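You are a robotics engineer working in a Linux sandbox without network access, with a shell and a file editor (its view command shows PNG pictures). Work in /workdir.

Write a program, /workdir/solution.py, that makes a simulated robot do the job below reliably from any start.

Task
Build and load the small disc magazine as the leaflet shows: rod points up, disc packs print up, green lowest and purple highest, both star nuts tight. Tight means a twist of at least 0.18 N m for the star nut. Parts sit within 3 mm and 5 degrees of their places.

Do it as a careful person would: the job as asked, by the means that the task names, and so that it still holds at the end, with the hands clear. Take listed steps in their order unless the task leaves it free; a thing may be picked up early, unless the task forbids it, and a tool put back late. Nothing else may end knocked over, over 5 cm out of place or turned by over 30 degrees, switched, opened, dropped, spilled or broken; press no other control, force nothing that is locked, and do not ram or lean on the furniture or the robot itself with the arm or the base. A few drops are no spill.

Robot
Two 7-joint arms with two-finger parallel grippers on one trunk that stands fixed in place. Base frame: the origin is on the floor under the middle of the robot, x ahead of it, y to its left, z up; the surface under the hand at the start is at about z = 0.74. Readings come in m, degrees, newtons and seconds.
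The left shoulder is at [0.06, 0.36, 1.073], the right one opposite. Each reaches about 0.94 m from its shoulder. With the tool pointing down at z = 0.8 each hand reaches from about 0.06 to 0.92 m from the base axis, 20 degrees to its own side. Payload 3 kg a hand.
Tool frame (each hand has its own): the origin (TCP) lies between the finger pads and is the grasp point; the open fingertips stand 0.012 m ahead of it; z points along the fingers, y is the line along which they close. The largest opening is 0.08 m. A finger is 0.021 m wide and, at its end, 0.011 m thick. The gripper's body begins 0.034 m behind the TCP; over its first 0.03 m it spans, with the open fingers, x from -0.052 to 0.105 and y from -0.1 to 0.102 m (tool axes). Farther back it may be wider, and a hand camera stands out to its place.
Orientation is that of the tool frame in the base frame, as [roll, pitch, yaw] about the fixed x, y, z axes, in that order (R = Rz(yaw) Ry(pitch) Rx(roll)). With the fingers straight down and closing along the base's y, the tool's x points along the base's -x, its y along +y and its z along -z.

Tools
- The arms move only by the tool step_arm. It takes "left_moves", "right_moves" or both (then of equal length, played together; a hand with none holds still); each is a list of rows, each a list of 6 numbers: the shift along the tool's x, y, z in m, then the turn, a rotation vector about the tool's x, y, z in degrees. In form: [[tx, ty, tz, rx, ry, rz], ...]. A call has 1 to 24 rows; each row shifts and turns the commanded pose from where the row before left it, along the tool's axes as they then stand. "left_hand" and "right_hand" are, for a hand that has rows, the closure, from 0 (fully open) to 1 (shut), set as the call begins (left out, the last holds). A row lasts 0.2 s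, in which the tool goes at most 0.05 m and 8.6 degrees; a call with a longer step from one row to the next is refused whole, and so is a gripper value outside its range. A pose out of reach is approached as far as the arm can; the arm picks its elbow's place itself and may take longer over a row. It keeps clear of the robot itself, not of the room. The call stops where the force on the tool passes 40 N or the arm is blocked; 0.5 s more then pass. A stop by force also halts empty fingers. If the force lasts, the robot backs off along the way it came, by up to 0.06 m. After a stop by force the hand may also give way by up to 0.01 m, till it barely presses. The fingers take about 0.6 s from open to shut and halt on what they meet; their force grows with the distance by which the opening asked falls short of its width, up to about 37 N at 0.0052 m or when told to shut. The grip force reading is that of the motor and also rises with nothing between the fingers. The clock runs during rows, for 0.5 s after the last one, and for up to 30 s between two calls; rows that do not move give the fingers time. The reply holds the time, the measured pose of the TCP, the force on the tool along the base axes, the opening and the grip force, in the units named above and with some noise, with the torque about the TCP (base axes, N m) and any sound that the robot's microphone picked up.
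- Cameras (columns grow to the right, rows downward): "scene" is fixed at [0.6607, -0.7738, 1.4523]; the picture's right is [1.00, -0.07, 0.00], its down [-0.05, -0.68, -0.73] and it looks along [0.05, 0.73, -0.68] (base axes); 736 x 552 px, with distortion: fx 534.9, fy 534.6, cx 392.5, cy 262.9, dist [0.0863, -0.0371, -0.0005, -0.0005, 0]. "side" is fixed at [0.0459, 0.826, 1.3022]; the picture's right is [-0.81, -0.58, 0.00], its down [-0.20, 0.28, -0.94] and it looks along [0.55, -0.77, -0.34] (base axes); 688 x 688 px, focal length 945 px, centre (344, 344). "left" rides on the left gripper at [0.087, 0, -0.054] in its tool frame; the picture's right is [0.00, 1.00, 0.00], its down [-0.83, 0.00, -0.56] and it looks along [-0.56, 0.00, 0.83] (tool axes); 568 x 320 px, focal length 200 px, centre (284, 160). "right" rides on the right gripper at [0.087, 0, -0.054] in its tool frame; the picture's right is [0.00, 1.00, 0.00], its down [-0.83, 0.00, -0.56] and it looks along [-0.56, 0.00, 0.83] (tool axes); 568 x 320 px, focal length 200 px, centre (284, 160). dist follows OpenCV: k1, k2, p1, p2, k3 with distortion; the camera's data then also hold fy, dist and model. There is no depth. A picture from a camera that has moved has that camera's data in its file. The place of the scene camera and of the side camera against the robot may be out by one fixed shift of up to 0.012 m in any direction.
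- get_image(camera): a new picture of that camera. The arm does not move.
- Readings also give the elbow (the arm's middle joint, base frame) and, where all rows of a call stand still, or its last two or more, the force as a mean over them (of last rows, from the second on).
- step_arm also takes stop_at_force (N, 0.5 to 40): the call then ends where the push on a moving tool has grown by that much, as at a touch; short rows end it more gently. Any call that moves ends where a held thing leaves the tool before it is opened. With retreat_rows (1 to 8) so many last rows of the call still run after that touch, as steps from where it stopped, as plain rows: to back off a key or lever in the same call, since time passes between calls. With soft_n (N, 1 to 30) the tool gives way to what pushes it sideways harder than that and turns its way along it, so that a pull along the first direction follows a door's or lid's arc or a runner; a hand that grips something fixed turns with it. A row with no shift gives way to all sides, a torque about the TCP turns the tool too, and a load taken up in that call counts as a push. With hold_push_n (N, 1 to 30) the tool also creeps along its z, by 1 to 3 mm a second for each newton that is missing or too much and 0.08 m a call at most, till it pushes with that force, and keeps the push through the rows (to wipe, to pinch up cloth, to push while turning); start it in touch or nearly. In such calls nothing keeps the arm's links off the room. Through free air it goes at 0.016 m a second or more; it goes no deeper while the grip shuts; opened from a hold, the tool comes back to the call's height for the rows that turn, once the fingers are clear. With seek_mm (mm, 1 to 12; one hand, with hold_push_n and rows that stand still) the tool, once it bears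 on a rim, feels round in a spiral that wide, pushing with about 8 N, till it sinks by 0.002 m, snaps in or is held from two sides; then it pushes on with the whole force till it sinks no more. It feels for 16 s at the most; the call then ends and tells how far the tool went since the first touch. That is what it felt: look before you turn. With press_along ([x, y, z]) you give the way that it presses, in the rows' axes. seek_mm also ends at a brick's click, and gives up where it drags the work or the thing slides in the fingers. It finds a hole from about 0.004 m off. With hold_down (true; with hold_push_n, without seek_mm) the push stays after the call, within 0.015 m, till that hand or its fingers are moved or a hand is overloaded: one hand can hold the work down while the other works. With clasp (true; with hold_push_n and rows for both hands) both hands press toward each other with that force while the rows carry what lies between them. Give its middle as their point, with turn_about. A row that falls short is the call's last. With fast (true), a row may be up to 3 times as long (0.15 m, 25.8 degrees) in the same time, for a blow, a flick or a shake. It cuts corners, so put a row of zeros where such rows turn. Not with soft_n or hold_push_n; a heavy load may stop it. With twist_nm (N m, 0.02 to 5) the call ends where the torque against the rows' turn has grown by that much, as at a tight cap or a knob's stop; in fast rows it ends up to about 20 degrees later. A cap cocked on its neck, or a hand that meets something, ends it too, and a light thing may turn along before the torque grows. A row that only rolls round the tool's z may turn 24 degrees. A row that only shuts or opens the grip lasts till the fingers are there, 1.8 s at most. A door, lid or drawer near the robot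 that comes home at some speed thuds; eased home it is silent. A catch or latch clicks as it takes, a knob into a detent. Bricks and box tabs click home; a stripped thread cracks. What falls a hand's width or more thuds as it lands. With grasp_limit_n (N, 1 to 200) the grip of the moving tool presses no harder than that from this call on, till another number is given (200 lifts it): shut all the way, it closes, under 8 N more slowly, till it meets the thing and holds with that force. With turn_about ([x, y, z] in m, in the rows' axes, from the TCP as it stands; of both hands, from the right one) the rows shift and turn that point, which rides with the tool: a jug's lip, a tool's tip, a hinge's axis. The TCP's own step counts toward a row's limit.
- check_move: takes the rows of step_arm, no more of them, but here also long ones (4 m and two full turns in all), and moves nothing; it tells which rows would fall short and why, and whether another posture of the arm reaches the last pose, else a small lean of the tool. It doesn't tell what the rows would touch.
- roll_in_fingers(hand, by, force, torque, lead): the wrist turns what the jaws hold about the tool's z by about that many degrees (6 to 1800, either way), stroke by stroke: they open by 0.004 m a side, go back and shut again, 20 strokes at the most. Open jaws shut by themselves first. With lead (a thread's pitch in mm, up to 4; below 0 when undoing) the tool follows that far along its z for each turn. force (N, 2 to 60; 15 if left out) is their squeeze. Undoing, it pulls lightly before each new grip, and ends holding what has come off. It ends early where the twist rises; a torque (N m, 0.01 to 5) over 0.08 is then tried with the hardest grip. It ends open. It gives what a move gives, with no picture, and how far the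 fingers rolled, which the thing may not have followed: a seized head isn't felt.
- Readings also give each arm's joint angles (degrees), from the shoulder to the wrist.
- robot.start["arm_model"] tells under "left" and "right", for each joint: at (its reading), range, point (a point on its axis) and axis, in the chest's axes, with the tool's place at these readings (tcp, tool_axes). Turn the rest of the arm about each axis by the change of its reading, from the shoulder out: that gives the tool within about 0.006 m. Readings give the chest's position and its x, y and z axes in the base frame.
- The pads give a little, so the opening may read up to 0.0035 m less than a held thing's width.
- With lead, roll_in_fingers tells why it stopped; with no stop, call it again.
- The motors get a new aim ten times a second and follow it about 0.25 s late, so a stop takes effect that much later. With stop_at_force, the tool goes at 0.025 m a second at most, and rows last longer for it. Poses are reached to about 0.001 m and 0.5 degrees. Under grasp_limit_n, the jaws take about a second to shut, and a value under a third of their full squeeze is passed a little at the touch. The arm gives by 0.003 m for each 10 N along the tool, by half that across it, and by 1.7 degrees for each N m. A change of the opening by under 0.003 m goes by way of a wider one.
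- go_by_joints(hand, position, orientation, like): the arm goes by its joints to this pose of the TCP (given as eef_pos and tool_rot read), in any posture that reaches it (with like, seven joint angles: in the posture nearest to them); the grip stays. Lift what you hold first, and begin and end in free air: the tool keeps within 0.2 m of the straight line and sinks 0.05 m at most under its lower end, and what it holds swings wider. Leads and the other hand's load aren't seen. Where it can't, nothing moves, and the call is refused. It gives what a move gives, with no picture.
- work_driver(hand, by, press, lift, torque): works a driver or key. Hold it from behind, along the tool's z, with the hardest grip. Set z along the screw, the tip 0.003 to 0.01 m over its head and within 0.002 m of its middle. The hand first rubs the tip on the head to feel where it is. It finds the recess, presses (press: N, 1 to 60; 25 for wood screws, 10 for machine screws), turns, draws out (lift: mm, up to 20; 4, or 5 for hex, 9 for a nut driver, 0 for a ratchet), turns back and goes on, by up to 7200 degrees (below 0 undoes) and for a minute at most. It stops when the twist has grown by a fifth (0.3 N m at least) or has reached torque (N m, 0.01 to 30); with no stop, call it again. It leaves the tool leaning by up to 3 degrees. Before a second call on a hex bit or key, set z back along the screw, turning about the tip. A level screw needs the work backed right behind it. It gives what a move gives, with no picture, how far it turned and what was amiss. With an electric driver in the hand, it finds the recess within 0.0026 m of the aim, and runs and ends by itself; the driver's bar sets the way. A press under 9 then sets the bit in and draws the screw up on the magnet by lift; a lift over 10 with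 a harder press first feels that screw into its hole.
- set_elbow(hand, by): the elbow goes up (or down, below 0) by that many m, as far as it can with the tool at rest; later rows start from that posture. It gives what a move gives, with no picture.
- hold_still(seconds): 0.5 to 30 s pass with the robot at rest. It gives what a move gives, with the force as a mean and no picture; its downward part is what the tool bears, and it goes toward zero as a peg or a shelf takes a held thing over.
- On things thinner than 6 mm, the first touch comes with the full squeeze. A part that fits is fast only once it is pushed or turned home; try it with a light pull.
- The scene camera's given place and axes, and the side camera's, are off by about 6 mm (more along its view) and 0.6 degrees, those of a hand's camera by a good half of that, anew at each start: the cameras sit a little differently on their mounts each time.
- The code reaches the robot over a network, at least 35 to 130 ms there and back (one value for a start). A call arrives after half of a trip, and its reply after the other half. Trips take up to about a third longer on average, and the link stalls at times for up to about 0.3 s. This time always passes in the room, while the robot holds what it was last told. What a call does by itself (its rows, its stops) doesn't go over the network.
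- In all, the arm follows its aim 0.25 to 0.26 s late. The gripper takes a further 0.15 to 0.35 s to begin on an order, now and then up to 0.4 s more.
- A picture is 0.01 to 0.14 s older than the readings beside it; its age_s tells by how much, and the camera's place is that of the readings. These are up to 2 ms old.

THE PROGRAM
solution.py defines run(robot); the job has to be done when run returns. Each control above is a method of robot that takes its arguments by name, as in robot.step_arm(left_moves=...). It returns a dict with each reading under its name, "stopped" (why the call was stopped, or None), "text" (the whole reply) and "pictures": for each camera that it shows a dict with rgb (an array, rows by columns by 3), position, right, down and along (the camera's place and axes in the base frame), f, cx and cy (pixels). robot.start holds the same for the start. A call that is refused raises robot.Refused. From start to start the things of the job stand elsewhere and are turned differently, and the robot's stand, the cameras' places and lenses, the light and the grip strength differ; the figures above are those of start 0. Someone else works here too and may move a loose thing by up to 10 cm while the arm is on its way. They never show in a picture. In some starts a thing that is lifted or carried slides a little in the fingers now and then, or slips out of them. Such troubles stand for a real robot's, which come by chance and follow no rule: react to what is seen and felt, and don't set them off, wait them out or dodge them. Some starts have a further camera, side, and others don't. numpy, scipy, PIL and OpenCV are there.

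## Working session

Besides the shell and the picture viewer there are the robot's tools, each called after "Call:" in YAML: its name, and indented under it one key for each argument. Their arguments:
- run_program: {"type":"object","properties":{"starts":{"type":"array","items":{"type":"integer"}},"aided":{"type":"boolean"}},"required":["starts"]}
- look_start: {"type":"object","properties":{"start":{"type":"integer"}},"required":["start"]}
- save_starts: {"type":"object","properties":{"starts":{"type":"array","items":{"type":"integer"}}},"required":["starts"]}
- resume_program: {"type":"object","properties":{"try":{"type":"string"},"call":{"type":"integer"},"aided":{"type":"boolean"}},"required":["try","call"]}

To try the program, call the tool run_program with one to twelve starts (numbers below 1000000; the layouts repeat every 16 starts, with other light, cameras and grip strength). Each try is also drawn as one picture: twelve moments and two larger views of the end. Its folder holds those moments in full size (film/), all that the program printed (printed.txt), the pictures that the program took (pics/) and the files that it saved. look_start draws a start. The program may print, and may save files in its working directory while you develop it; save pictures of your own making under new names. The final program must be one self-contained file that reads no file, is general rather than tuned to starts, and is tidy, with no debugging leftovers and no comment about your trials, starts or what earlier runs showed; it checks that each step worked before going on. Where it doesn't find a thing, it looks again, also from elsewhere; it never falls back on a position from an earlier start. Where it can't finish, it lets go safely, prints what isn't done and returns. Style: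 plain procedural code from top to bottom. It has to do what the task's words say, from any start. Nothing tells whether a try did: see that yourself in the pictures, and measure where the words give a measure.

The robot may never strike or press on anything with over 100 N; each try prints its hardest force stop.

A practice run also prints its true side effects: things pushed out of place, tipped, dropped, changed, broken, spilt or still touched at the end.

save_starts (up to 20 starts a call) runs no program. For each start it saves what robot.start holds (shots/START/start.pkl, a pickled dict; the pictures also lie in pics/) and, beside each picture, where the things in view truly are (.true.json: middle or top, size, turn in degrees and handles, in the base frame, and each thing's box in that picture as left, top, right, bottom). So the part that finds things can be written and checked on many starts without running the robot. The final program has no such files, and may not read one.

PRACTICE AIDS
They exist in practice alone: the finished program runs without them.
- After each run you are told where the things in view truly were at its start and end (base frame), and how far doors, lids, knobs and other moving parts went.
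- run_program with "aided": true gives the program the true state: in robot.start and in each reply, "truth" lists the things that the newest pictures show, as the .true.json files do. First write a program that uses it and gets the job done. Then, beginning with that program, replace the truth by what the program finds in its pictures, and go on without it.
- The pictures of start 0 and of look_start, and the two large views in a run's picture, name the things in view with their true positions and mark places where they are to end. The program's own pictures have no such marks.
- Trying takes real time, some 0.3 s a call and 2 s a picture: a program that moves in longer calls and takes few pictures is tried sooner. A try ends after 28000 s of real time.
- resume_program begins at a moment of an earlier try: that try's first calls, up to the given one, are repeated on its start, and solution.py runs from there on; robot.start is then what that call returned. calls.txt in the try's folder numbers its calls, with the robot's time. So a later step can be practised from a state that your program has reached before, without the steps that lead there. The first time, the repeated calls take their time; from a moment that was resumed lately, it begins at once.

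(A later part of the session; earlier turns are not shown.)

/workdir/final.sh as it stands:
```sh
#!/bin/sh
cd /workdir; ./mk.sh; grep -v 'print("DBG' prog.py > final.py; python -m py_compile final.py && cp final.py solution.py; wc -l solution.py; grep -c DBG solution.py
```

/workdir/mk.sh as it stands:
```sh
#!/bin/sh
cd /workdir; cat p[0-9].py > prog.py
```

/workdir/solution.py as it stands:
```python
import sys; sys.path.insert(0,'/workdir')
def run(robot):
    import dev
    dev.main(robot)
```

Call:
run_program:
  starts: [155,157,162]
  aided: true

```text
start 155: the program ran to its end; ended at 510 s after 172 calls; force stops 0; side effects: none; picture: runs/032_start155/film.png
truly, at the start (base frame, m): lift cylinder middle [0.638, 0.148, 0.764], turned 107.0 degrees; lift plate middle [0.599, 0.285, 0.747], turned -155.0 degrees; guide rod middle [0.827, 0.272, 0.801], turned -120.0 degrees; guide rod middle [0.804, 0.232, 0.801], turned -120.0 degrees; guide rod middle [0.781, 0.192, 0.801], turned -120.0 degrees; guide rod middle [0.758, 0.152, 0.801], turned -120.0 degrees; fine disc pack middle [0.862, -0.334, 0.747], turned -34.0 degrees; medium disc pack middle [0.753, -0.118, 0.747], turned 8.0 degrees; coarse disc pack middle [0.598, -0.009, 0.747], turned -39.0 degrees; ring plate middle [0.886, -0.111, 0.745], turned 61.0 degrees; star nut middle [0.807, 0.06, 0.749], turned -164.0 degrees; star nut middle [0.88, 0.062, 0.749], turned -149.0 degrees; rod block middle [0.793, 0.212, 0.754], turned -120.0 degrees
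truly, at the end (base frame, m): lift cylinder middle [0.638, 0.148, 0.764], turned 107.0 degrees; lift plate middle [0.599, 0.285, 0.747], turned -155.0 degrees; guide rod middle [0.827, 0.272, 0.801], turned -120.0 degrees; guide rod middle [0.804, 0.232, 0.801], turned -120.0 degrees; guide rod middle [0.781, 0.192, 0.801], turned -120.0 degrees; guide rod middle [0.758, 0.152, 0.801], turned -120.0 degrees; fine disc pack middle [0.862, -0.334, 0.747], turned -34.0 degrees; medium disc pack middle [0.753, -0.118, 0.747], turned 8.0 degrees; coarse disc pack middle [0.598, -0.009, 0.747], turned -39.0 degrees; ring plate middle [0.73, 0.02, 0.85], turned 90.0 degrees; star nut middle [0.807, 0.06, 0.749], turned -164.0 degrees; star nut middle [0.73, -0.032, 0.864], turned -62.0 degrees; rod block middle [0.793, 0.212, 0.754], turned -120.0 degrees; leaflet middle [1.084, 0.055, 0.873], turned -94.0 degrees; worn disc middle [0.72, -0.8, 0.754], turned -50.0 degrees
tighten left -56 -> -62 0.36
ERROR Traceback (most recent call last):
  File "/workdir/dev.py", line 65, in main
    if 'exp' in mode:importlib.import_module(mode['exp']).go(P,robot,mode,p)
                     ~~~~~~~~~~~~~~~~~~~~~~~~~~~~~~~~~~~~~~~^^^^^^^^^^^^^^^^
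  File "/workdir/exp6.py", line 13, in go
    for step in range(3):P.persist(P.do_step,step)
                         ~~~~~~~~~^^^^^^^^^^^^^^^^
  File "/workdir/prog.py", line 1766, in persist
    if action(*arguments):
       ~~~~~~^^^^^^^^^^^^
  File "/workdir/dev.py", line 62, in step
    snap('step');return step0(k)
                        ~~~~~^^^
  File "/workdir/prog.py", line 1757, in do_step
    raise Stuck("There is no way to take the %s." % STEPS[step])
prog.Stuck: There is no way to take the nut.

start 157: the program ran to its end; ended at 728 s after 240 calls; force stops 0; side effects: none; picture: runs/032_start157/film.png
truly, at the start (base frame, m): lift cylinder middle [0.776, -0.183, 0.764], turned -20.0 degrees; lift plate middle [0.565, 0.045, 0.747], turned 103.0 degrees; guide rod middle [0.865, 0.274, 0.801], turned -121.0 degrees; guide rod middle [0.841, 0.235, 0.801], turned -121.0 degrees; guide rod middle [0.817, 0.195, 0.801], turned -121.0 degrees; guide rod middle [0.793, 0.156, 0.801], turned -121.0 degrees; fine disc pack middle [0.913, -0.154, 0.747], turned -57.0 degrees; medium disc pack middle [0.667, 0.098, 0.747], turned 18.0 degrees; coarse disc pack middle [0.686, -0.434, 0.747], turned -174.0 degrees; ring plate middle [0.644, -0.151, 0.745], turned -84.0 degrees; star nut middle [0.874, 0.038, 0.749], turned 24.0 degrees; star nut middle [0.815, -0.315, 0.749], turned -172.0 degrees; rod block middle [0.829, 0.215, 0.754], turned -121.0 degrees
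truly, at the end (base frame, m): lift cylinder middle [0.776, -0.183, 0.764], turned -20.0 degrees; lift plate middle [0.565, 0.045, 0.747], turned 103.0 degrees; guide rod middle [0.865, 0.274, 0.801], turned -121.0 degrees; guide rod middle [0.841, 0.235, 0.801], turned -121.0 degrees; guide rod middle [0.817, 0.195, 0.801], turned -121.0 degrees; guide rod middle [0.793, 0.156, 0.801], turned -121.0 degrees; fine disc pack middle [0.913, -0.154, 0.747], turned -57.0 degrees; medium disc pack middle [0.667, 0.098, 0.747], turned 18.0 degrees; coarse disc pack middle [0.686, -0.434, 0.747], turned -174.0 degrees; ring plate middle [0.73, -0.03, 0.85], turned -90.0 degrees; star nut middle [0.73, 0.022, 0.865], turned -14.0 degrees; star nut middle [0.73, -0.082, 0.865], turned -133.0 degrees; rod block middle [0.829, 0.215, 0.754], turned -121.0 degrees; leaflet middle [1.093, -0.05, 0.873], turned -87.0 degrees
tighten right -176 -> 175 0.37
tighten left -57 -> -66 0.35
L right 176:-25 179:-19 -177:-22 -173:-19 -169:-17 -165:-20 -161:-15 -157:-8 -153:-5 -149:0 -145:-8 -141:-2 -137:-3 -133:3 23.9
L left -66:-31 -62:-25 -58:-17 -54:-12 -50:-16 -46:-13 -42:-9 -38:-9 -34:-5 -30:-6 -26:-2 -22:-2 -18:1 -14:-6 23.7

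start 162: the program ran to its end; ended at 686 s after 237 calls; force stops 0; side effects: none; picture: runs/032_start162/film.png
truly, at the start (base frame, m): lift cylinder middle [0.564, 0.291, 0.764], turned 27.0 degrees; lift plate middle [0.689, 0.35, 0.747], turned 100.0 degrees; guide rod middle [0.797, 0.382, 0.801], turned -84.0 degrees; guide rod middle [0.802, 0.336, 0.801], turned -84.0 degrees; guide rod middle [0.806, 0.29, 0.801], turned -84.0 degrees; guide rod middle [0.811, 0.244, 0.801], turned -84.0 degrees; fine disc pack middle [0.667, -0.045, 0.747], turned -142.0 degrees; medium disc pack middle [0.644, 0.115, 0.747], turned -62.0 degrees; coarse disc pack middle [0.861, -0.24, 0.747], turned -141.0 degrees; ring plate middle [0.657, -0.346, 0.745], turned -109.0 degrees; star nut middle [0.716, 0.248, 0.749], turned 51.0 degrees; star nut middle [0.603, 0.044, 0.749], turned 131.0 degrees; rod block middle [0.804, 0.313, 0.754], turned -84.0 degrees
truly, at the end (base frame, m): lift cylinder middle [0.564, 0.291, 0.764], turned 27.0 degrees; lift plate middle [0.689, 0.35, 0.747], turned 100.0 degrees; guide rod middle [0.797, 0.382, 0.801], turned -84.0 degrees; guide rod middle [0.802, 0.336, 0.801], turned -84.0 degrees; guide rod middle [0.806, 0.29, 0.801], turned -84.0 degrees; guide rod middle [0.811, 0.244, 0.801], turned -84.0 degrees; fine disc pack middle [0.667, -0.045, 0.747], turned -142.0 degrees; medium disc pack middle [0.644, 0.115, 0.747], turned -62.0 degrees; coarse disc pack middle [0.861, -0.24, 0.747], turned -141.0 degrees; ring plate middle [0.731, 0.069, 0.85], turned -90.0 degrees; star nut middle [0.73, 0.122, 0.865], turned -30.0 degrees; star nut middle [0.73, 0.018, 0.865], turned 118.0 degrees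; rod block middle [0.804, 0.313, 0.754], turned -84.0 degrees; leaflet middle [1.019, 0.113, 0.873], turned -81.0 degrees; worn disc middle [0.72, -0.75, 0.754], turned -50.0 degrees
tighten left 73 -> 65 0.36
tighten left -65 -> -81 0.35
L left 66:-28 70:-27 74:-18 78:-21 82:-6 86:-11 90:-9 94:-7 98:-6 102:-1 106:-2 110:4 114:2 118:1 40.7
L left -81:-38 -78:-26 -74:-43 -71:-23 -66:-26 -63:-9 -58:-13 -54:-10 -50:-9 -46:-5 -42:-7 -38:-2 -34:-2 -30:-1 40.5
```

```bash
cd /workdir; ./final.sh; cp solution.py safe_v3.py; python - <<'EOF'
import ast,re
src=open('/workdir/solution.py').read();tree=ast.parse(src)
names=[n.name for n in tree.body if isinstance(n,ast.FunctionDef)]+[t.id for n in tree.body if isinstance(n,ast.Assign) for x in n.targets for t in ast.walk(x) if isinstance(t,ast.Name)]
print('unused',[n for n in names if len(re.findall(r'\b%s\b'%n,src))<2])
for f in ast.walk(tree):
    if isinstance(f,ast.FunctionDef):
        st={n.id for n in ast.walk(f) if isinstance(n,ast.Name) and isinstance(n.ctx,ast.Store)}|{a.arg for a in f.args.args}
        ld={n.id for n in ast.walk(f) if isinstance(n,ast.Name) and isinstance(n.ctx,ast.Load)}
        if st-ld-{'_'}:print(f.name,st-ld-{'_'})
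print(max(map(len,src.split('\n'))))
EOF
grep -n "print(" solution.py; grep -n "open(\|pickle\|truth" solution.py
```

```text
1775 solution.py
0
unused []
153
746:            print("The %s arm keeps its posture." % hand, refusal)
1749:            print(mishap)
1769:        print("The magazine is built and loaded.")
1771:        print(problem, "Not fitted: %s." % ", ".join(STEPS[len(state["fitted"]):]))
1775:        print(problem, "The hands could not be cleared.")
```

Call:
run_program:
  starts: [176,177,178,179,180,181,182,183,184,185,186,187]

```text
start 176: the program ran to its end; ended at 1143 s after 505 calls; force stops 0; side effects: none; picture: runs/033_start176/film.png
truly, at the start (base frame, m): lift cylinder middle [0.653, 0.13, 0.764], turned 120.0 degrees; lift plate middle [0.643, 0.06, 0.747], turned -76.0 degrees; guide rod middle [0.795, 0.247, 0.801], turned -53.0 degrees; guide rod middle [0.822, 0.21, 0.801], turned -53.0 degrees; guide rod middle [0.85, 0.174, 0.801], turned -53.0 degrees; guide rod middle [0.878, 0.137, 0.801], turned -53.0 degrees; fine disc pack middle [0.66, -0.191, 0.747], turned -25.0 degrees; medium disc pack middle [0.787, -0.256, 0.747], turned -148.0 degrees; coarse disc pack middle [0.693, -0.297, 0.747], turned -18.0 degrees; ring plate middle [0.757, -0.409, 0.745], turned 160.0 degrees; star nut middle [0.747, -0.152, 0.749], turned -12.0 degrees; star nut middle [0.867, -0.063, 0.749], turned -118.0 degrees
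truly, at the end (base frame, m): lift cylinder middle [0.73, -0.03, 0.772], turned 71.0 degrees; lift plate middle [0.73, -0.03, 0.792], turned -131.0 degrees; guide rod middle [0.748, -0.004, 0.801], turned -67.0 degrees; guide rod middle [0.748, -0.055, 0.801], turned -105.0 degrees; guide rod middle [0.712, -0.004, 0.801], turned -174.0 degrees; guide rod middle [0.712, -0.056, 0.801], turned -60.0 degrees; fine disc pack middle [0.731, -0.029, 0.806], turned -5.0 degrees; medium disc pack middle [0.73, -0.03, 0.821], turned -124.0 degrees; coarse disc pack middle [0.73, -0.029, 0.836], turned 13.0 degrees; ring plate middle [0.73, -0.03, 0.85], turned -90.0 degrees; star nut middle [0.73, -0.082, 0.864], turned -60.0 degrees; star nut middle [0.73, 0.022, 0.864], turned -75.0 degrees
The rod 2 slipped out of the fingers.
The left arm was stopped: stopped in row 3 (left hand): the held thing left the tool; the commanded pose is now the measured one
The ring slipped out of the fingers.
The magazine is built and loaded.

start 177: the program ran to its end; ended at 1063 s after 471 calls; force stops 0; side effects: none; picture: runs/033_start177/film.png
truly, at the start (base frame, m): lift cylinder middle [0.836, 0.159, 0.764], turned 126.0 degrees; lift plate middle [0.899, 0.305, 0.747], turned -134.0 degrees; guide rod middle [0.784, 0.485, 0.801], turned -88.0 degrees; guide rod middle [0.786, 0.439, 0.801], turned -88.0 degrees; guide rod middle [0.788, 0.393, 0.801], turned -88.0 degrees; guide rod middle [0.79, 0.347, 0.801], turned -88.0 degrees; fine disc pack middle [0.68, -0.105, 0.747], turned -168.0 degrees; medium disc pack middle [0.615, 0.209, 0.747], turned 50.0 degrees; coarse disc pack middle [0.665, 0.026, 0.747], turned -57.0 degrees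; ring plate middle [0.819, -0.057, 0.745], turned 86.0 degrees; star nut middle [0.893, 0.152, 0.749], turned 23.0 degrees; star nut middle [0.661, 0.121, 0.749], turned 128.0 degrees
truly, at the end (base frame, m): lift cylinder middle [0.73, 0.17, 0.772], turned 68.0 degrees; lift plate middle [0.73, 0.17, 0.792], turned 139.0 degrees; guide rod middle [0.712, 0.144, 0.801], turned -100.0 degrees; guide rod middle [0.748, 0.144, 0.801], turned -140.0 degrees; guide rod middle [0.748, 0.195, 0.801], turned -105.0 degrees; guide rod middle [0.712, 0.195, 0.801], turned -174.0 degrees; fine disc pack middle [0.731, 0.17, 0.806], turned -168.0 degrees; medium disc pack middle [0.731, 0.17, 0.821], turned 26.0 degrees; coarse disc pack middle [0.731, 0.17, 0.836], turned -62.0 degrees; ring plate middle [0.73, 0.17, 0.85], turned 90.0 degrees; star nut middle [0.73, 0.222, 0.864], turned -47.0 degrees; star nut middle [0.73, 0.118, 0.864], turned 28.0 degrees; worn disc middle [0.72, -0.65, 0.754], turned -50.0 degrees; rod block middle [0.787, 0.416, 0.754], turned -88.0 degrees; new disc middle [0.75, -0.84, 0.848], turned -90.0 degrees
The magazine is built and loaded.

start 178: the program ran to its end; ended at 1060 s after 465 calls; force stops 0; side effects: none; picture: runs/033_start178/film.png
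truly, at the start (base frame, m): lift cylinder middle [0.564, 0.291, 0.764], turned 27.0 degrees; lift plate middle [0.689, 0.35, 0.747], turned 100.0 degrees; guide rod middle [0.797, 0.382, 0.801], turned -84.0 degrees; guide rod middle [0.802, 0.336, 0.801], turned -84.0 degrees; guide rod middle [0.806, 0.29, 0.801], turned -84.0 degrees; guide rod middle [0.811, 0.244, 0.801], turned -84.0 degrees; fine disc pack middle [0.667, -0.045, 0.747], turned -142.0 degrees; medium disc pack middle [0.644, 0.115, 0.747], turned -62.0 degrees; coarse disc pack middle [0.861, -0.24, 0.747], turned -141.0 degrees; ring plate middle [0.657, -0.346, 0.745], turned -109.0 degrees; star nut middle [0.716, 0.248, 0.749], turned 51.0 degrees; star nut middle [0.603, 0.044, 0.749], turned 131.0 degrees; rod block middle [0.804, 0.313, 0.754], turned -84.0 degrees
truly, at the end (base frame, m): lift cylinder middle [0.73, 0.07, 0.772], turned -38.0 degrees; lift plate middle [0.729, 0.07, 0.792], turned 30.0 degrees; guide rod middle [0.712, 0.095, 0.801], turned -174.0 degrees; guide rod middle [0.712, 0.044, 0.801], turned -85.0 degrees; guide rod middle [0.748, 0.044, 0.801], turned -125.0 degrees; guide rod middle [0.748, 0.095, 0.801], turned -95.0 degrees; fine disc pack middle [0.73, 0.07, 0.806], turned -122.0 degrees; medium disc pack middle [0.73, 0.07, 0.821], turned -123.0 degrees; coarse disc pack middle [0.73, 0.07, 0.836], turned -91.0 degrees; ring plate middle [0.73, 0.07, 0.85], turned -90.0 degrees; star nut middle [0.73, 0.018, 0.864], turned -1.0 degrees; star nut middle [0.73, 0.122, 0.864], turned 70.0 degrees; worn disc middle [0.72, -0.75, 0.754], turned -50.0 degrees; rod block middle [0.804, 0.313, 0.754], turned -84.0 degrees
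The nut 2 is not seen where it should be.
The magazine is built and loaded.

start 179: the program ran to its end; ended at 971 s after 406 calls; force stops 0; side effects: none; picture: runs/033_start179/film.png
truly, at the start (base frame, m): lift cylinder middle [0.666, 0.201, 0.764], turned -70.0 degrees; lift plate middle [0.615, -0.084, 0.747], turned 40.0 degrees; guide rod middle [0.78, 0.278, 0.801], turned -64.0 degrees; guide rod middle [0.8, 0.236, 0.801], turned -64.0 degrees; guide rod middle [0.82, 0.195, 0.801], turned -64.0 degrees; guide rod middle [0.84, 0.153, 0.801], turned -64.0 degrees; fine disc pack middle [0.628, -0.198, 0.747], turned -172.0 degrees; medium disc pack middle [0.735, -0.328, 0.747], turned -122.0 degrees; coarse disc pack middle [0.849, -0.463, 0.747], turned 134.0 degrees; ring plate middle [0.864, -0.126, 0.745], turned -2.0 degrees; star nut middle [0.772, -0.235, 0.749], turned 44.0 degrees; star nut middle [0.59, -0.396, 0.749], turned -123.0 degrees; vane block middle [0.635, 0.94, 0.75], turned -90.0 degrees; end plate middle [0.735, 0.98, 0.748], turned -87.0 degrees
truly, at the end (base frame, m): lift cylinder middle [0.73, -0.031, 0.772], turned -127.0 degrees; lift plate middle [0.73, -0.031, 0.792], turned -15.0 degrees; guide rod middle [0.748, -0.056, 0.801], turned -176.0 degrees; guide rod middle [0.748, -0.005, 0.801], turned -85.0 degrees; guide rod middle [0.712, -0.005, 0.801], turned -143.0 degrees; guide rod middle [0.712, -0.056, 0.801], turned -65.0 degrees; fine disc pack middle [0.73, -0.029, 0.806], turned -152.0 degrees; medium disc pack middle [0.73, -0.03, 0.821], turned -91.0 degrees; coarse disc pack middle [0.73, -0.03, 0.836], turned -166.0 degrees; ring plate middle [0.73, -0.031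, 0.85], turned 90.0 degrees; star nut middle [0.73, -0.082, 0.864], turned 28.0 degrees; star nut middle [0.73, 0.022, 0.864], turned -122.0 degrees
The magazine is built and loaded.

start 180: the program ran to its end; ended at 1357 s after 613 calls; force stops 0; side effects: none; picture: runs/033_start180/film.png
truly, at the start (base frame, m): lift cylinder middle [0.599, -0.017, 0.764], turned 139.0 degrees; lift plate middle [0.805, 0.005, 0.747], turned 128.0 degrees; guide rod middle [0.702, 0.355, 0.801], turned -82.0 degrees; guide rod middle [0.709, 0.309, 0.801], turned -82.0 degrees; guide rod middle [0.716, 0.264, 0.801], turned -82.0 degrees; guide rod middle [0.722, 0.218, 0.801], turned -82.0 degrees; fine disc pack middle [0.648, -0.104, 0.747], turned 100.0 degrees; medium disc pack middle [0.654, 0.125, 0.747], turned 71.0 degrees; coarse disc pack middle [0.627, -0.232, 0.747], turned -11.0 degrees; ring plate middle [0.806, -0.177, 0.745], turned 101.0 degrees; star nut middle [0.9, 0.094, 0.749], turned 54.0 degrees; star nut middle [0.797, 0.079, 0.749], turned -143.0 degrees; rod block middle [0.712, 0.286, 0.754], turned -82.0 degrees
truly, at the end (base frame, m): lift cylinder middle [0.73, 0.07, 0.772], turned 155.0 degrees; lift plate middle [0.73, 0.07, 0.792], turned -141.0 degrees; guide rod middle [0.748, 0.044, 0.801], turned -130.0 degrees; guide rod middle [0.712, 0.044, 0.801], turned -76.0 degrees; guide rod middle [0.712, 0.095, 0.801], turned -165.0 degrees; guide rod middle [0.748, 0.095, 0.801], turned -90.0 degrees; fine disc pack middle [0.731, 0.07, 0.806], turned 105.0 degrees; medium disc pack middle [0.73, 0.068, 0.821], turned -9.0 degrees; coarse disc pack middle [0.731, 0.069, 0.836], turned 27.0 degrees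; ring plate middle [0.731, 0.07, 0.85], turned 90.0 degrees; star nut middle [0.73, 0.018, 0.864], turned -40.0 degrees; star nut middle [0.73, 0.122, 0.864], turned 91.0 degrees; worn disc middle [0.72, -0.75, 0.754], turned -50.0 degrees; rod block middle [0.712, 0.286, 0.754], turned -82.0 degrees
The purple is not seen where it should be.
The magazine is built and loaded.

start 181: the program ran to its end; ended at 983 s after 422 calls; force stops 0; side effects: none; picture: runs/033_start181/film.png
truly, at the start (base frame, m): lift cylinder middle [0.569, 0.0, 0.764], turned -112.0 degrees; lift plate middle [0.676, 0.235, 0.747], turned 7.0 degrees; guide rod middle [0.885, 0.367, 0.801], turned -120.0 degrees; guide rod middle [0.862, 0.327, 0.801], turned -120.0 degrees; guide rod middle [0.839, 0.287, 0.801], turned -120.0 degrees; guide rod middle [0.817, 0.247, 0.801], turned -120.0 degrees; fine disc pack middle [0.592, -0.268, 0.747], turned 141.0 degrees; medium disc pack middle [0.562, 0.188, 0.747], turned 134.0 degrees; coarse disc pack middle [0.824, -0.063, 0.747], turned 98.0 degrees; ring plate middle [0.652, -0.032, 0.745], turned 103.0 degrees; star nut middle [0.618, 0.112, 0.749], turned -114.0 degrees; star nut middle [0.795, -0.158, 0.749], turned -108.0 degrees
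truly, at the end (base frame, m): lift cylinder middle [0.73, 0.07, 0.772], turned -147.0 degrees; lift plate middle [0.73, 0.069, 0.792], turned -3.0 degrees; guide rod middle [0.712, 0.044, 0.801], turned -155.0 degrees; guide rod middle [0.712, 0.096, 0.801], turned 145.0 degrees; guide rod middle [0.748, 0.044, 0.801], turned -161.0 degrees; guide rod middle [0.748, 0.095, 0.801], turned -129.0 degrees; fine disc pack middle [0.73, 0.071, 0.806], turned 165.0 degrees; medium disc pack middle [0.73, 0.07, 0.821], turned 119.0 degrees; coarse disc pack middle [0.73, 0.07, 0.836], turned 134.0 degrees; ring plate middle [0.73, 0.069, 0.85], turned 90.0 degrees; star nut middle [0.73, 0.122, 0.864], turned 171.0 degrees; star nut middle [0.73, 0.018, 0.864], turned -126.0 degrees; worn disc middle [0.72, -0.75, 0.754], turned -50.0 degrees; rod block middle [0.851, 0.307, 0.754], turned -120.0 degrees
The magazine is built and loaded.

start 182: the program ran to its end; ended at 1120 s after 510 calls; force stops 0; side effects: none; picture: runs/033_start182/film.png
truly, at the start (base frame, m): lift cylinder middle [0.764, 0.231, 0.764], turned 173.0 degrees; lift plate middle [0.717, 0.138, 0.747], turned 137.0 degrees; guide rod middle [0.855, 0.226, 0.801], turned -97.0 degrees; guide rod middle [0.85, 0.18, 0.801], turned -97.0 degrees; guide rod middle [0.845, 0.135, 0.801], turned -97.0 degrees; guide rod middle [0.84, 0.089, 0.801], turned -97.0 degrees; fine disc pack middle [0.738, -0.33, 0.747], turned 120.0 degrees; medium disc pack middle [0.664, -0.306, 0.747], turned -90.0 degrees; coarse disc pack middle [0.722, -0.422, 0.747], turned 60.0 degrees; ring plate middle [0.654, -0.138, 0.745], turned -64.0 degrees; star nut middle [0.811, -0.142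, 0.749], turned -73.0 degrees; star nut middle [0.752, -0.166, 0.749], turned 88.0 degrees
truly, at the end (base frame, m): lift cylinder middle [0.73, -0.031, 0.772], turned 105.0 degrees; lift plate middle [0.73, -0.031, 0.792], turned 137.0 degrees; guide rod middle [0.748, -0.005, 0.801], turned -135.0 degrees; guide rod middle [0.748, -0.056, 0.801], turned -50.0 degrees; guide rod middle [0.712, -0.005, 0.801], turned 176.0 degrees; guide rod middle [0.712, -0.056, 0.801], turned -115.0 degrees; fine disc pack middle [0.73, -0.03, 0.806], turned 150.0 degrees; medium disc pack middle [0.73, -0.03, 0.821], turned -59.0 degrees; coarse disc pack middle [0.731, -0.03, 0.836], turned 101.0 degrees; ring plate middle [0.73, -0.03, 0.85], turned -90.0 degrees; star nut middle [0.73, 0.022, 0.864], turned -149.0 degrees; star nut middle [0.73, -0.082, 0.864], turned 35.0 degrees
The magazine is built and loaded.

start 183: the program ran to its end; ended at 944 s after 408 calls; force stops 0; side effects: none; picture: runs/033_start183/film.png
truly, at the start (base frame, m): lift cylinder middle [0.798, -0.074, 0.764], turned -152.0 degrees; lift plate middle [0.718, 0.069, 0.747], turned -56.0 degrees; guide rod middle [0.84, 0.168, 0.801], turned -97.0 degrees; guide rod middle [0.834, 0.123, 0.801], turned -97.0 degrees; guide rod middle [0.828, 0.077, 0.801], turned -97.0 degrees; guide rod middle [0.822, 0.031, 0.801], turned -97.0 degrees; fine disc pack middle [0.634, -0.084, 0.747], turned 1.0 degrees; medium disc pack middle [0.839, -0.342, 0.747], turned -14.0 degrees; coarse disc pack middle [0.612, -0.314, 0.747], turned 24.0 degrees; ring plate middle [0.671, -0.539, 0.745], turned 139.0 degrees; star nut middle [0.693, -0.346, 0.749], turned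 53.0 degrees; star nut middle [0.791, -0.415, 0.749], turned 50.0 degrees; rod block middle [0.831, 0.1, 0.754], turned -97.0 degrees
truly, at the end (base frame, m): lift cylinder middle [0.73, -0.13, 0.772], turned -93.0 degrees; lift plate middle [0.73, -0.129, 0.792], turned -10.0 degrees; guide rod middle [0.712, -0.104, 0.801], turned -20.0 degrees; guide rod middle [0.748, -0.104, 0.801], turned -70.0 degrees; guide rod middle [0.712, -0.155, 0.801], turned -90.0 degrees; guide rod middle [0.748, -0.155, 0.801], turned -95.0 degrees; fine disc pack middle [0.73, -0.129, 0.806], turned 71.0 degrees; medium disc pack middle [0.73, -0.13, 0.821], turned 26.0 degrees; coarse disc pack middle [0.73, -0.129, 0.836], turned 54.0 degrees; ring plate middle [0.73, -0.129, 0.85], turned -90.0 degrees; star nut middle [0.73, -0.078, 0.864], turned 49.0 degrees; star nut middle [0.73, -0.182, 0.864], turned 36.0 degrees; vane block middle [0.635, 0.84, 0.75], turned -90.0 degrees
The magazine is built and loaded.

start 184: the program ran to its end; ended at 1123 s after 511 calls; force stops 0; side effects: none; picture: runs/033_start184/film.png
truly, at the start (base frame, m): lift cylinder middle [0.641, 0.148, 0.764], turned -149.0 degrees; lift plate middle [0.594, 0.229, 0.747], turned 129.0 degrees; guide rod middle [0.809, 0.264, 0.801], turned -59.0 degrees; guide rod middle [0.832, 0.225, 0.801], turned -59.0 degrees; guide rod middle [0.856, 0.185, 0.801], turned -59.0 degrees; guide rod middle [0.879, 0.146, 0.801], turned -59.0 degrees; fine disc pack middle [0.655, -0.04, 0.747], turned 138.0 degrees; medium disc pack middle [0.697, -0.312, 0.747], turned -30.0 degrees; coarse disc pack middle [0.887, -0.413, 0.747], turned 2.0 degrees; ring plate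 middle [0.83, -0.155, 0.745], turned 30.0 degrees; star nut middle [0.685, -0.136, 0.749], turned 36.0 degrees; star nut middle [0.852, 0.063, 0.749], turned -138.0 degrees
truly, at the end (base frame, m): lift cylinder middle [0.73, -0.031, 0.772], turned -145.0 degrees; lift plate middle [0.73, -0.031, 0.792], turned 74.0 degrees; guide rod middle [0.748, -0.005, 0.801], turned -80.0 degrees; guide rod middle [0.748, -0.056, 0.801], turned -105.0 degrees; guide rod middle [0.712, -0.005, 0.801], turned 175.0 degrees; guide rod middle [0.712, -0.056, 0.801], turned -101.0 degrees; fine disc pack middle [0.73, -0.031, 0.806], turned -146.0 degrees; medium disc pack middle [0.731, -0.03, 0.821], turned 0.0 degrees; coarse disc pack middle [0.73, -0.029, 0.836], turned 87.0 degrees; ring plate middle [0.731, -0.031, 0.85], turned 90.0 degrees; star nut middle [0.73, -0.082, 0.864], turned 10.0 degrees; star nut middle [0.73, 0.022, 0.864], turned -65.0 degrees
The magazine is built and loaded.

start 185: the program ran to its end; ended at 1424 s after 615 calls; force stops 0; side effects: none; picture: runs/033_start185/film.png
truly, at the start (base frame, m): lift cylinder middle [0.693, 0.234, 0.764], turned 72.0 degrees; lift plate middle [0.594, -0.036, 0.747], turned 134.0 degrees; guide rod middle [0.763, 0.144, 0.801], turned -108.0 degrees; guide rod middle [0.749, 0.1, 0.801], turned -108.0 degrees; guide rod middle [0.735, 0.056, 0.801], turned -108.0 degrees; guide rod middle [0.721, 0.013, 0.801], turned -108.0 degrees; fine disc pack middle [0.675, -0.268, 0.747], turned -133.0 degrees; medium disc pack middle [0.801, -0.396, 0.747], turned -76.0 degrees; coarse disc pack middle [0.74, -0.529, 0.747], turned 22.0 degrees; ring plate middle [0.858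, -0.166, 0.745], turned 118.0 degrees; star nut middle [0.892, -0.414, 0.749], turned 178.0 degrees; star nut middle [0.589, -0.543, 0.749], turned -34.0 degrees; rod block middle [0.742, 0.078, 0.754], turned -108.0 degrees
truly, at the end (base frame, m): lift cylinder middle [0.73, -0.13, 0.772], turned 44.0 degrees; lift plate middle [0.73, -0.13, 0.792], turned 124.0 degrees; guide rod middle [0.712, -0.156, 0.801], turned -90.0 degrees; guide rod middle [0.712, -0.105, 0.801], turned -94.0 degrees; guide rod middle [0.748, -0.156, 0.801], turned -110.0 degrees; guide rod middle [0.748, -0.104, 0.801], turned -90.0 degrees; fine disc pack middle [0.73, -0.129, 0.806], turned -108.0 degrees; medium disc pack middle [0.73, -0.13, 0.821], turned -36.0 degrees; coarse disc pack middle [0.73, -0.13, 0.836], turned 72.0 degrees; ring plate middle [0.729, -0.13, 0.85], turned 90.0 degrees; star nut middle [0.73, -0.078, 0.864], turned -137.0 degrees; star nut middle [0.73, -0.182, 0.864], turned -30.0 degrees; vane block middle [0.635, 0.84, 0.75], turned -90.0 degrees
The rod 3 slipped out of the fingers.
The magazine is built and loaded.

start 186: the program ran to its end; ended at 1222 s after 509 calls; force stops 0; side effects: none; picture: runs/033_start186/film.png
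truly, at the start (base frame, m): lift cylinder middle [0.865, 0.229, 0.764], turned -98.0 degrees; lift plate middle [0.663, 0.319, 0.747], turned 59.0 degrees; guide rod middle [0.799, 0.311, 0.801], turned -91.0 degrees; guide rod middle [0.799, 0.265, 0.801], turned -91.0 degrees; guide rod middle [0.798, 0.219, 0.801], turned -91.0 degrees; guide rod middle [0.797, 0.173, 0.801], turned -91.0 degrees; fine disc pack middle [0.773, -0.236, 0.747], turned -36.0 degrees; medium disc pack middle [0.603, 0.1, 0.747], turned 126.0 degrees; coarse disc pack middle [0.598, -0.433, 0.747], turned 131.0 degrees; ring plate middle [0.662, -0.137, 0.745], turned 97.0 degrees; star nut middle [0.633, -0.025, 0.749], turned -115.0 degrees; star nut middle [0.848, -0.241, 0.749], turned -56.0 degrees; rod block middle [0.798, 0.242, 0.754], turned -91.0 degrees
truly, at the end (base frame, m): lift cylinder middle [0.73, 0.02, 0.772], turned 154.0 degrees; lift plate middle [0.731, 0.02, 0.792], turned 42.0 degrees; guide rod middle [0.712, -0.006, 0.801], turned -85.0 degrees; guide rod middle [0.748, -0.006, 0.801], turned -130.0 degrees; guide rod middle [0.748, 0.045, 0.801], turned -104.0 degrees; guide rod middle [0.712, 0.045, 0.801], turned -165.0 degrees; fine disc pack middle [0.73, 0.021, 0.806], turned -11.0 degrees; medium disc pack middle [0.731, 0.019, 0.821], turned 120.0 degrees; coarse disc pack middle [0.73, 0.02, 0.836], turned 176.0 degrees; ring plate middle [0.73, 0.02, 0.85], turned 90.0 degrees; star nut middle [0.73, 0.072, 0.864], turned 129.0 degrees; star nut middle [0.73, -0.032, 0.864], turned -65.0 degrees; worn disc middle [0.72, -0.8, 0.754], turned -50.0 degrees
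The nut 1 is not seen where it should be.
The nut 1 slipped out of the fingers.
The magazine is built and loaded.

start 187: the program ran to its end; ended at 1753 s after 692 calls; force stops 0; side effects: none; picture: runs/033_start187/film.png
truly, at the start (base frame, m): lift cylinder middle [0.638, 0.148, 0.764], turned 107.0 degrees; lift plate middle [0.599, 0.285, 0.747], turned -155.0 degrees; guide rod middle [0.827, 0.272, 0.801], turned -120.0 degrees; guide rod middle [0.804, 0.232, 0.801], turned -120.0 degrees; guide rod middle [0.781, 0.192, 0.801], turned -120.0 degrees; guide rod middle [0.758, 0.152, 0.801], turned -120.0 degrees; fine disc pack middle [0.862, -0.334, 0.747], turned -34.0 degrees; medium disc pack middle [0.753, -0.118, 0.747], turned 8.0 degrees; coarse disc pack middle [0.598, -0.009, 0.747], turned -39.0 degrees; ring plate middle [0.886, -0.111, 0.745], turned 61.0 degrees; star nut middle [0.807, 0.06, 0.749], turned -164.0 degrees; star nut middle [0.88, 0.062, 0.749], turned -149.0 degrees; rod block middle [0.793, 0.212, 0.754], turned -120.0 degrees
truly, at the end (base frame, m): lift cylinder middle [0.73, 0.019, 0.772], turned 91.0 degrees; lift plate middle [0.73, 0.019, 0.792], turned 136.0 degrees; guide rod middle [0.748, -0.006, 0.801], turned -160.0 degrees; guide rod middle [0.748, 0.045, 0.801], turned -135.0 degrees; guide rod middle [0.712, -0.006, 0.801], turned -105.0 degrees; guide rod middle [0.712, 0.045, 0.801], turned 165.0 degrees; fine disc pack middle [0.73, 0.019, 0.806], turned 2.0 degrees; medium disc pack middle [0.729, 0.019, 0.821], turned 18.0 degrees; coarse disc pack middle [0.73, 0.021, 0.836], turned -23.0 degrees; ring plate middle [0.73, 0.02, 0.85], turned 89.0 degrees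; star nut middle [0.657, 0.284, 0.749], turned -16.0 degrees; star nut middle [0.73, -0.033, 0.864], turned -170.0 degrees; worn disc middle [0.72, -0.8, 0.754], turned -50.0 degrees
The plate slipped out of the fingers.
The green slipped out of the fingers.
The nut 1 slipped out of the fingers.
The ring slipped out of the fingers.
The nut 1 does not get tight.
The nut 1 is not found. Not fitted: nut, nut.
```

```bash
cd /workdir; ls runs/033_start187 runs/033_start187/film; ls runs/033_start187/pics | wc -l; cat runs/033_start187/printed.txt; grep -n "roll" runs/033_start187/calls.txt; sed -n '535,625p' runs/033_start187/calls.txt | tr '\n' ';'
```

```text
runs/033_start187:
calls.txt
film
film.png
pics
printed.txt
solution.py

runs/033_start187/film:
00_0s.png
01_40s.png
02_101s.png
03_142s.png
04_217s.png
05_314s.png
06_539s.png
07_743s.png
08_1008s.png
09_1204s.png
10_1528s.png
11_1753s.png
354
The plate slipped out of the fingers.
The green slipped out of the fingers.
The nut 1 slipped out of the fingers.
The ring slipped out of the fingers.
The nut 1 does not get tight.
The nut 1 is not found. Not fitted: nut, nut.
609:609 1203.6 s roll_in_fingers
610:610 1266.8 s roll_in_fingers
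611:611 1328.1 s roll_in_fingers
612:612 1389.4 s roll_in_fingers
613:613 1450.5 s roll_in_fingers
614:614 1511.7 s roll_in_fingers
535 1037.8 s step_arm;536 1040.0 s step_arm;537 1043.6 s step_arm;538 1043.7 s get_image;539 1045.0 s step_arm;540 1047.7 s step_arm;541 1047.8 s get_image;542 1049.0 s step_arm;543 1050.3 s step_arm;544 1052.3 s step_arm;545 1053.5 s step_arm;546 1054.8 s step_arm;547 1056.0 s step_arm;548 1057.2 s step_arm;549 1058.4 s step_arm;550 1059.6 s step_arm;551 1061.4 s step_arm;552 1062.4 s step_arm;553 1065.2 s step_arm;554 1065.3 s get_image;555 1070.9 s step_arm;556 1071.0 s get_image;557 1072.5 s step_arm;558 1073.7 s step_arm;559 1074.9 s step_arm;560 1076.1 s step_arm;561 1077.4 s step_arm;562 1078.7 s step_arm;563 1080.5 s step_arm;564 1081.7 s step_arm;565 1082.9 s step_arm;566 1084.1 s step_arm;567 1085.4 s step_arm;568 1087.9 s step_arm;569 1089.1 s step_arm;570 1090.3 s step_arm;571 1093.9 s step_arm;572 1097.8 s step_arm;573 1097.9 s get_image;574 1101.0 s step_arm;575 1101.1 s get_image;576 1103.1 s step_arm;577 1103.2 s get_image;578 1106.3 s step_arm;579 1106.4 s get_image;580 1110.0 s step_arm;581 1110.2 s get_image;582 1113.8 s step_arm;583 1114.0 s get_image;584 1136.3 s step_arm;585 1136.4 s get_image;586 1138.2 s step_arm;587 1140.6 s step_arm;588 1140.7 s get_image;589 1142.0 s step_arm;590 1144.2 s step_arm;591 1145.4 s step_arm;592 1146.6 s step_arm;593 1147.8 s step_arm;594 1149.7 s step_arm;595 1150.7 s step_arm;596 1150.8 s get_image;597 1157.0 s step_arm;598 1158.2 s step_arm;599 1158.3 s get_image;600 1159.8 s step_arm;601 1161.0 s step_arm;602 1162.2 s step_arm;603 1163.4 s step_arm;604 1164.6 s step_arm;605 1165.8 s step_arm;606 1167.7 s step_arm;607 1168.9 s step_arm;608 1170.3 s step_arm;609 1203.6 s roll_in_fingers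;610 1266.8 s roll_in_fingers;611 1328.1 s roll_in_fingers;612 1389.4 s roll_in_fingers;613 1450.5 s roll_in_fingers;614 1511.7 s roll_in_fingers;615 1512.9 s step_arm;616 1514.2 s step_arm;617 1519.6 s step_arm;618 1521.4 s step_arm;619 1525.2 s step_arm;620 1525.4 s get_image;621 1528.4 s step_arm;622 1528.5 s get_image;623 1530.6 s step_arm;624 1530.7 s get_image;625 1533.8 s step_arm;
```

View /workdir/runs/033_start187/film.png

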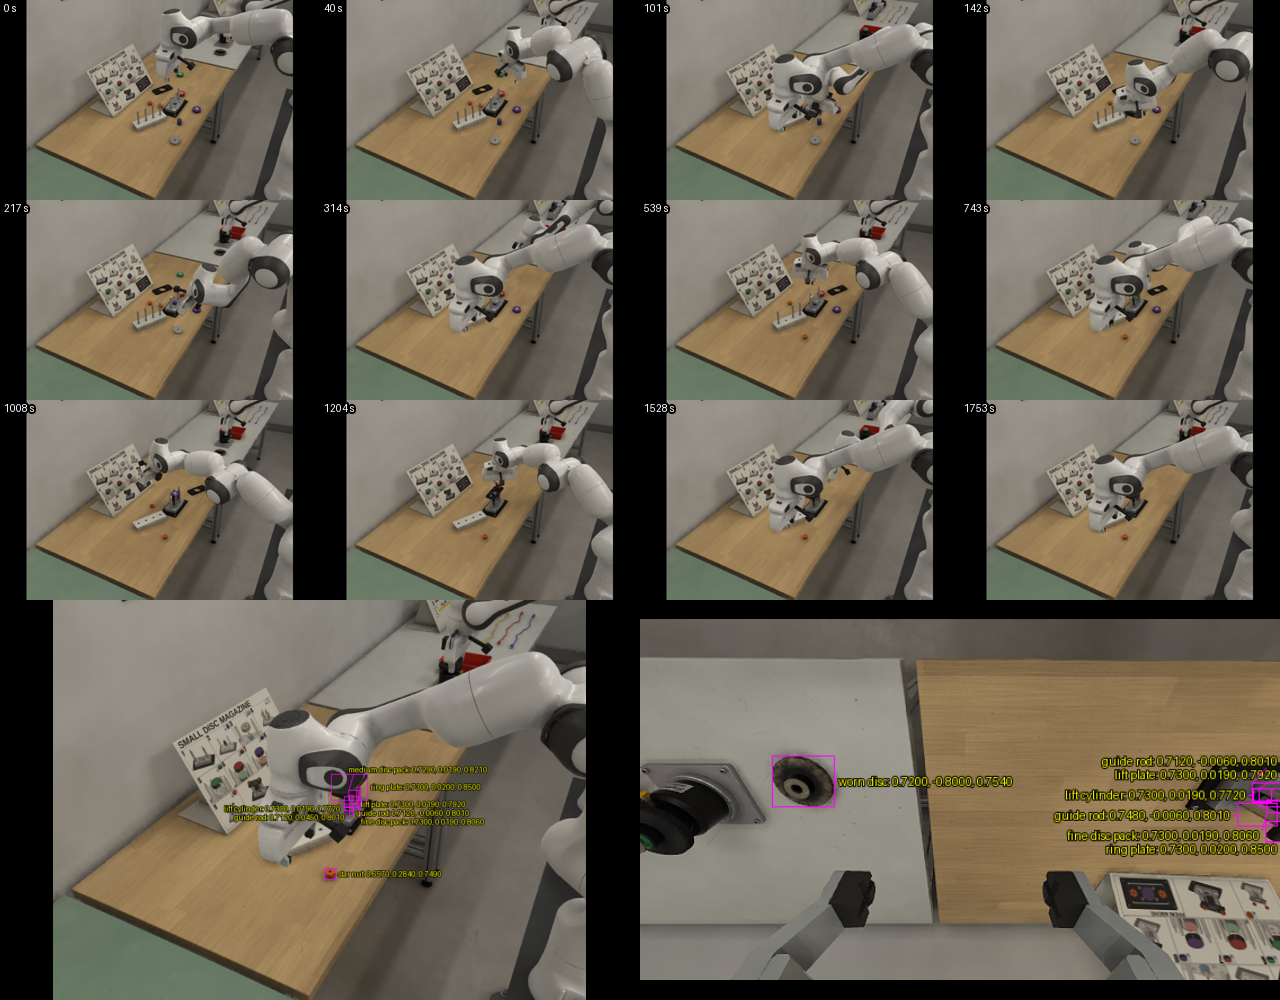

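```bash
cd /workdir; ls runs/033_start187/pics | grep png | awk -F_ '$1>=570' | tr '\n' ' '; cat > x.py <<'EOF'
import cv2,numpy as np,glob
ims=[]
for n in (573,585,588,596,599,620,622,624):
    f=glob.glob('runs/033_start187/pics/%03d_*.png'%n)
    if f:
        im=cv2.imread(f[0])[40:300,110:460];im=cv2.resize(im,None,fx=1.3,fy=1.3,interpolation=cv2.INTER_CUBIC);cv2.putText(im,str(n),(5,20),0,.7,(0,255,255),2);ims.append(im)
while len(ims)%3:ims.append(ims[0]*0)
cv2.imwrite('v/a.png',np.vstack([np.hstack(ims[i:i+3]) for i in range(0,len(ims),3)]))
EOF
python x.py
```

```text
571_left.png 578_left.png 581_left.png 587_right.png 590_right.png 604_right.png 606_right.png 623_left.png 625_left.png 627_left.png 629_left.png 631_left.png 633_left.png 636_left.png 639_left.png 647_left.png 650_left.png 674_right.png 677_right.png 679_right.png 681_right.png 683_right.png 685_right.png 688_left.png 690_left.png 693_right.png 695_right.png 697_right.png 699_right.png 701_right.png 703_right.png 705_right.png 707_right.png 711_left.png 713_left.png 715_left.png 717_left.png 719_left.png 721_left.png 724_right.png 726_right.png 728_right.png 730_right.png 732_right.png 734_right.png 738_left.png 740_left.png 742_left.png 744_left.png 746_left.png 748_left.png Traceback (most recent call last):
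  File "/workdir/x.py", line 8, in <module>
    cv2.imwrite('v/a.png',np.vstack([np.hstack(ims[i:i+3]) for i in range(0,len(ims),3)]))
                          ~~~~~~~~~^^^^^^^^^^^^^^^^^^^^^^^^^^^^^^^^^^^^^^^^^^^^^^^^^^^^^^
    return _nx.concatenate(arrs, 0, dtype=dtype, casting=casting)
           ~~~~~~~~~~~~~~~^^^^^^^^^^^^^^^^^^^^^^^^^^^^^^^^^^^^^^^
ValueError: need at least one array to concatenate
```

View /workdir/v/a.png

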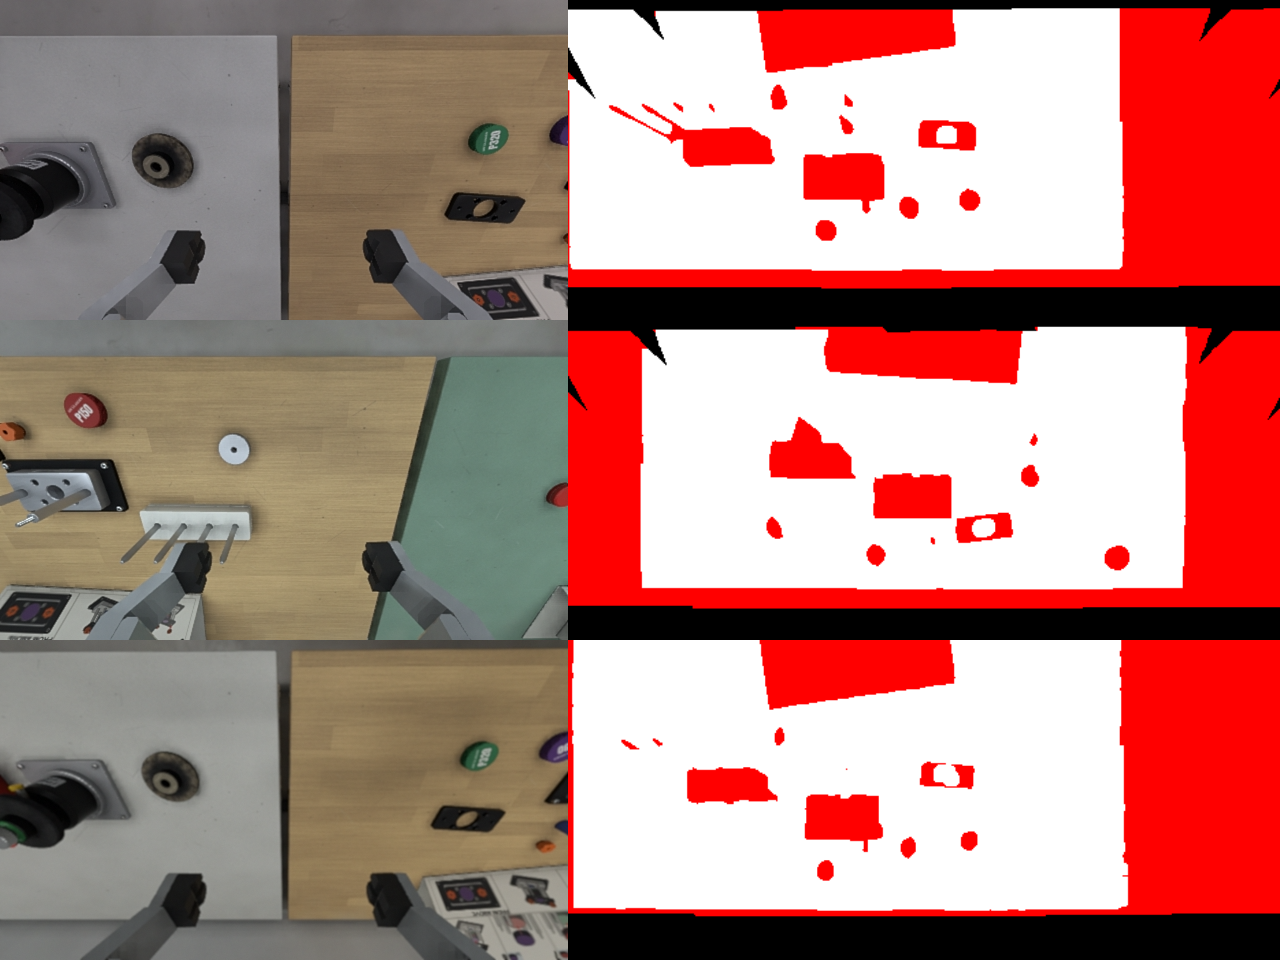

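```bash
cd /workdir; sed -i 's/(573,585,588,596,599,620,622,624)/(636,639,647,650,674,677,679,681,683)/' x.py; python x.py
```

```text
(no output)
```

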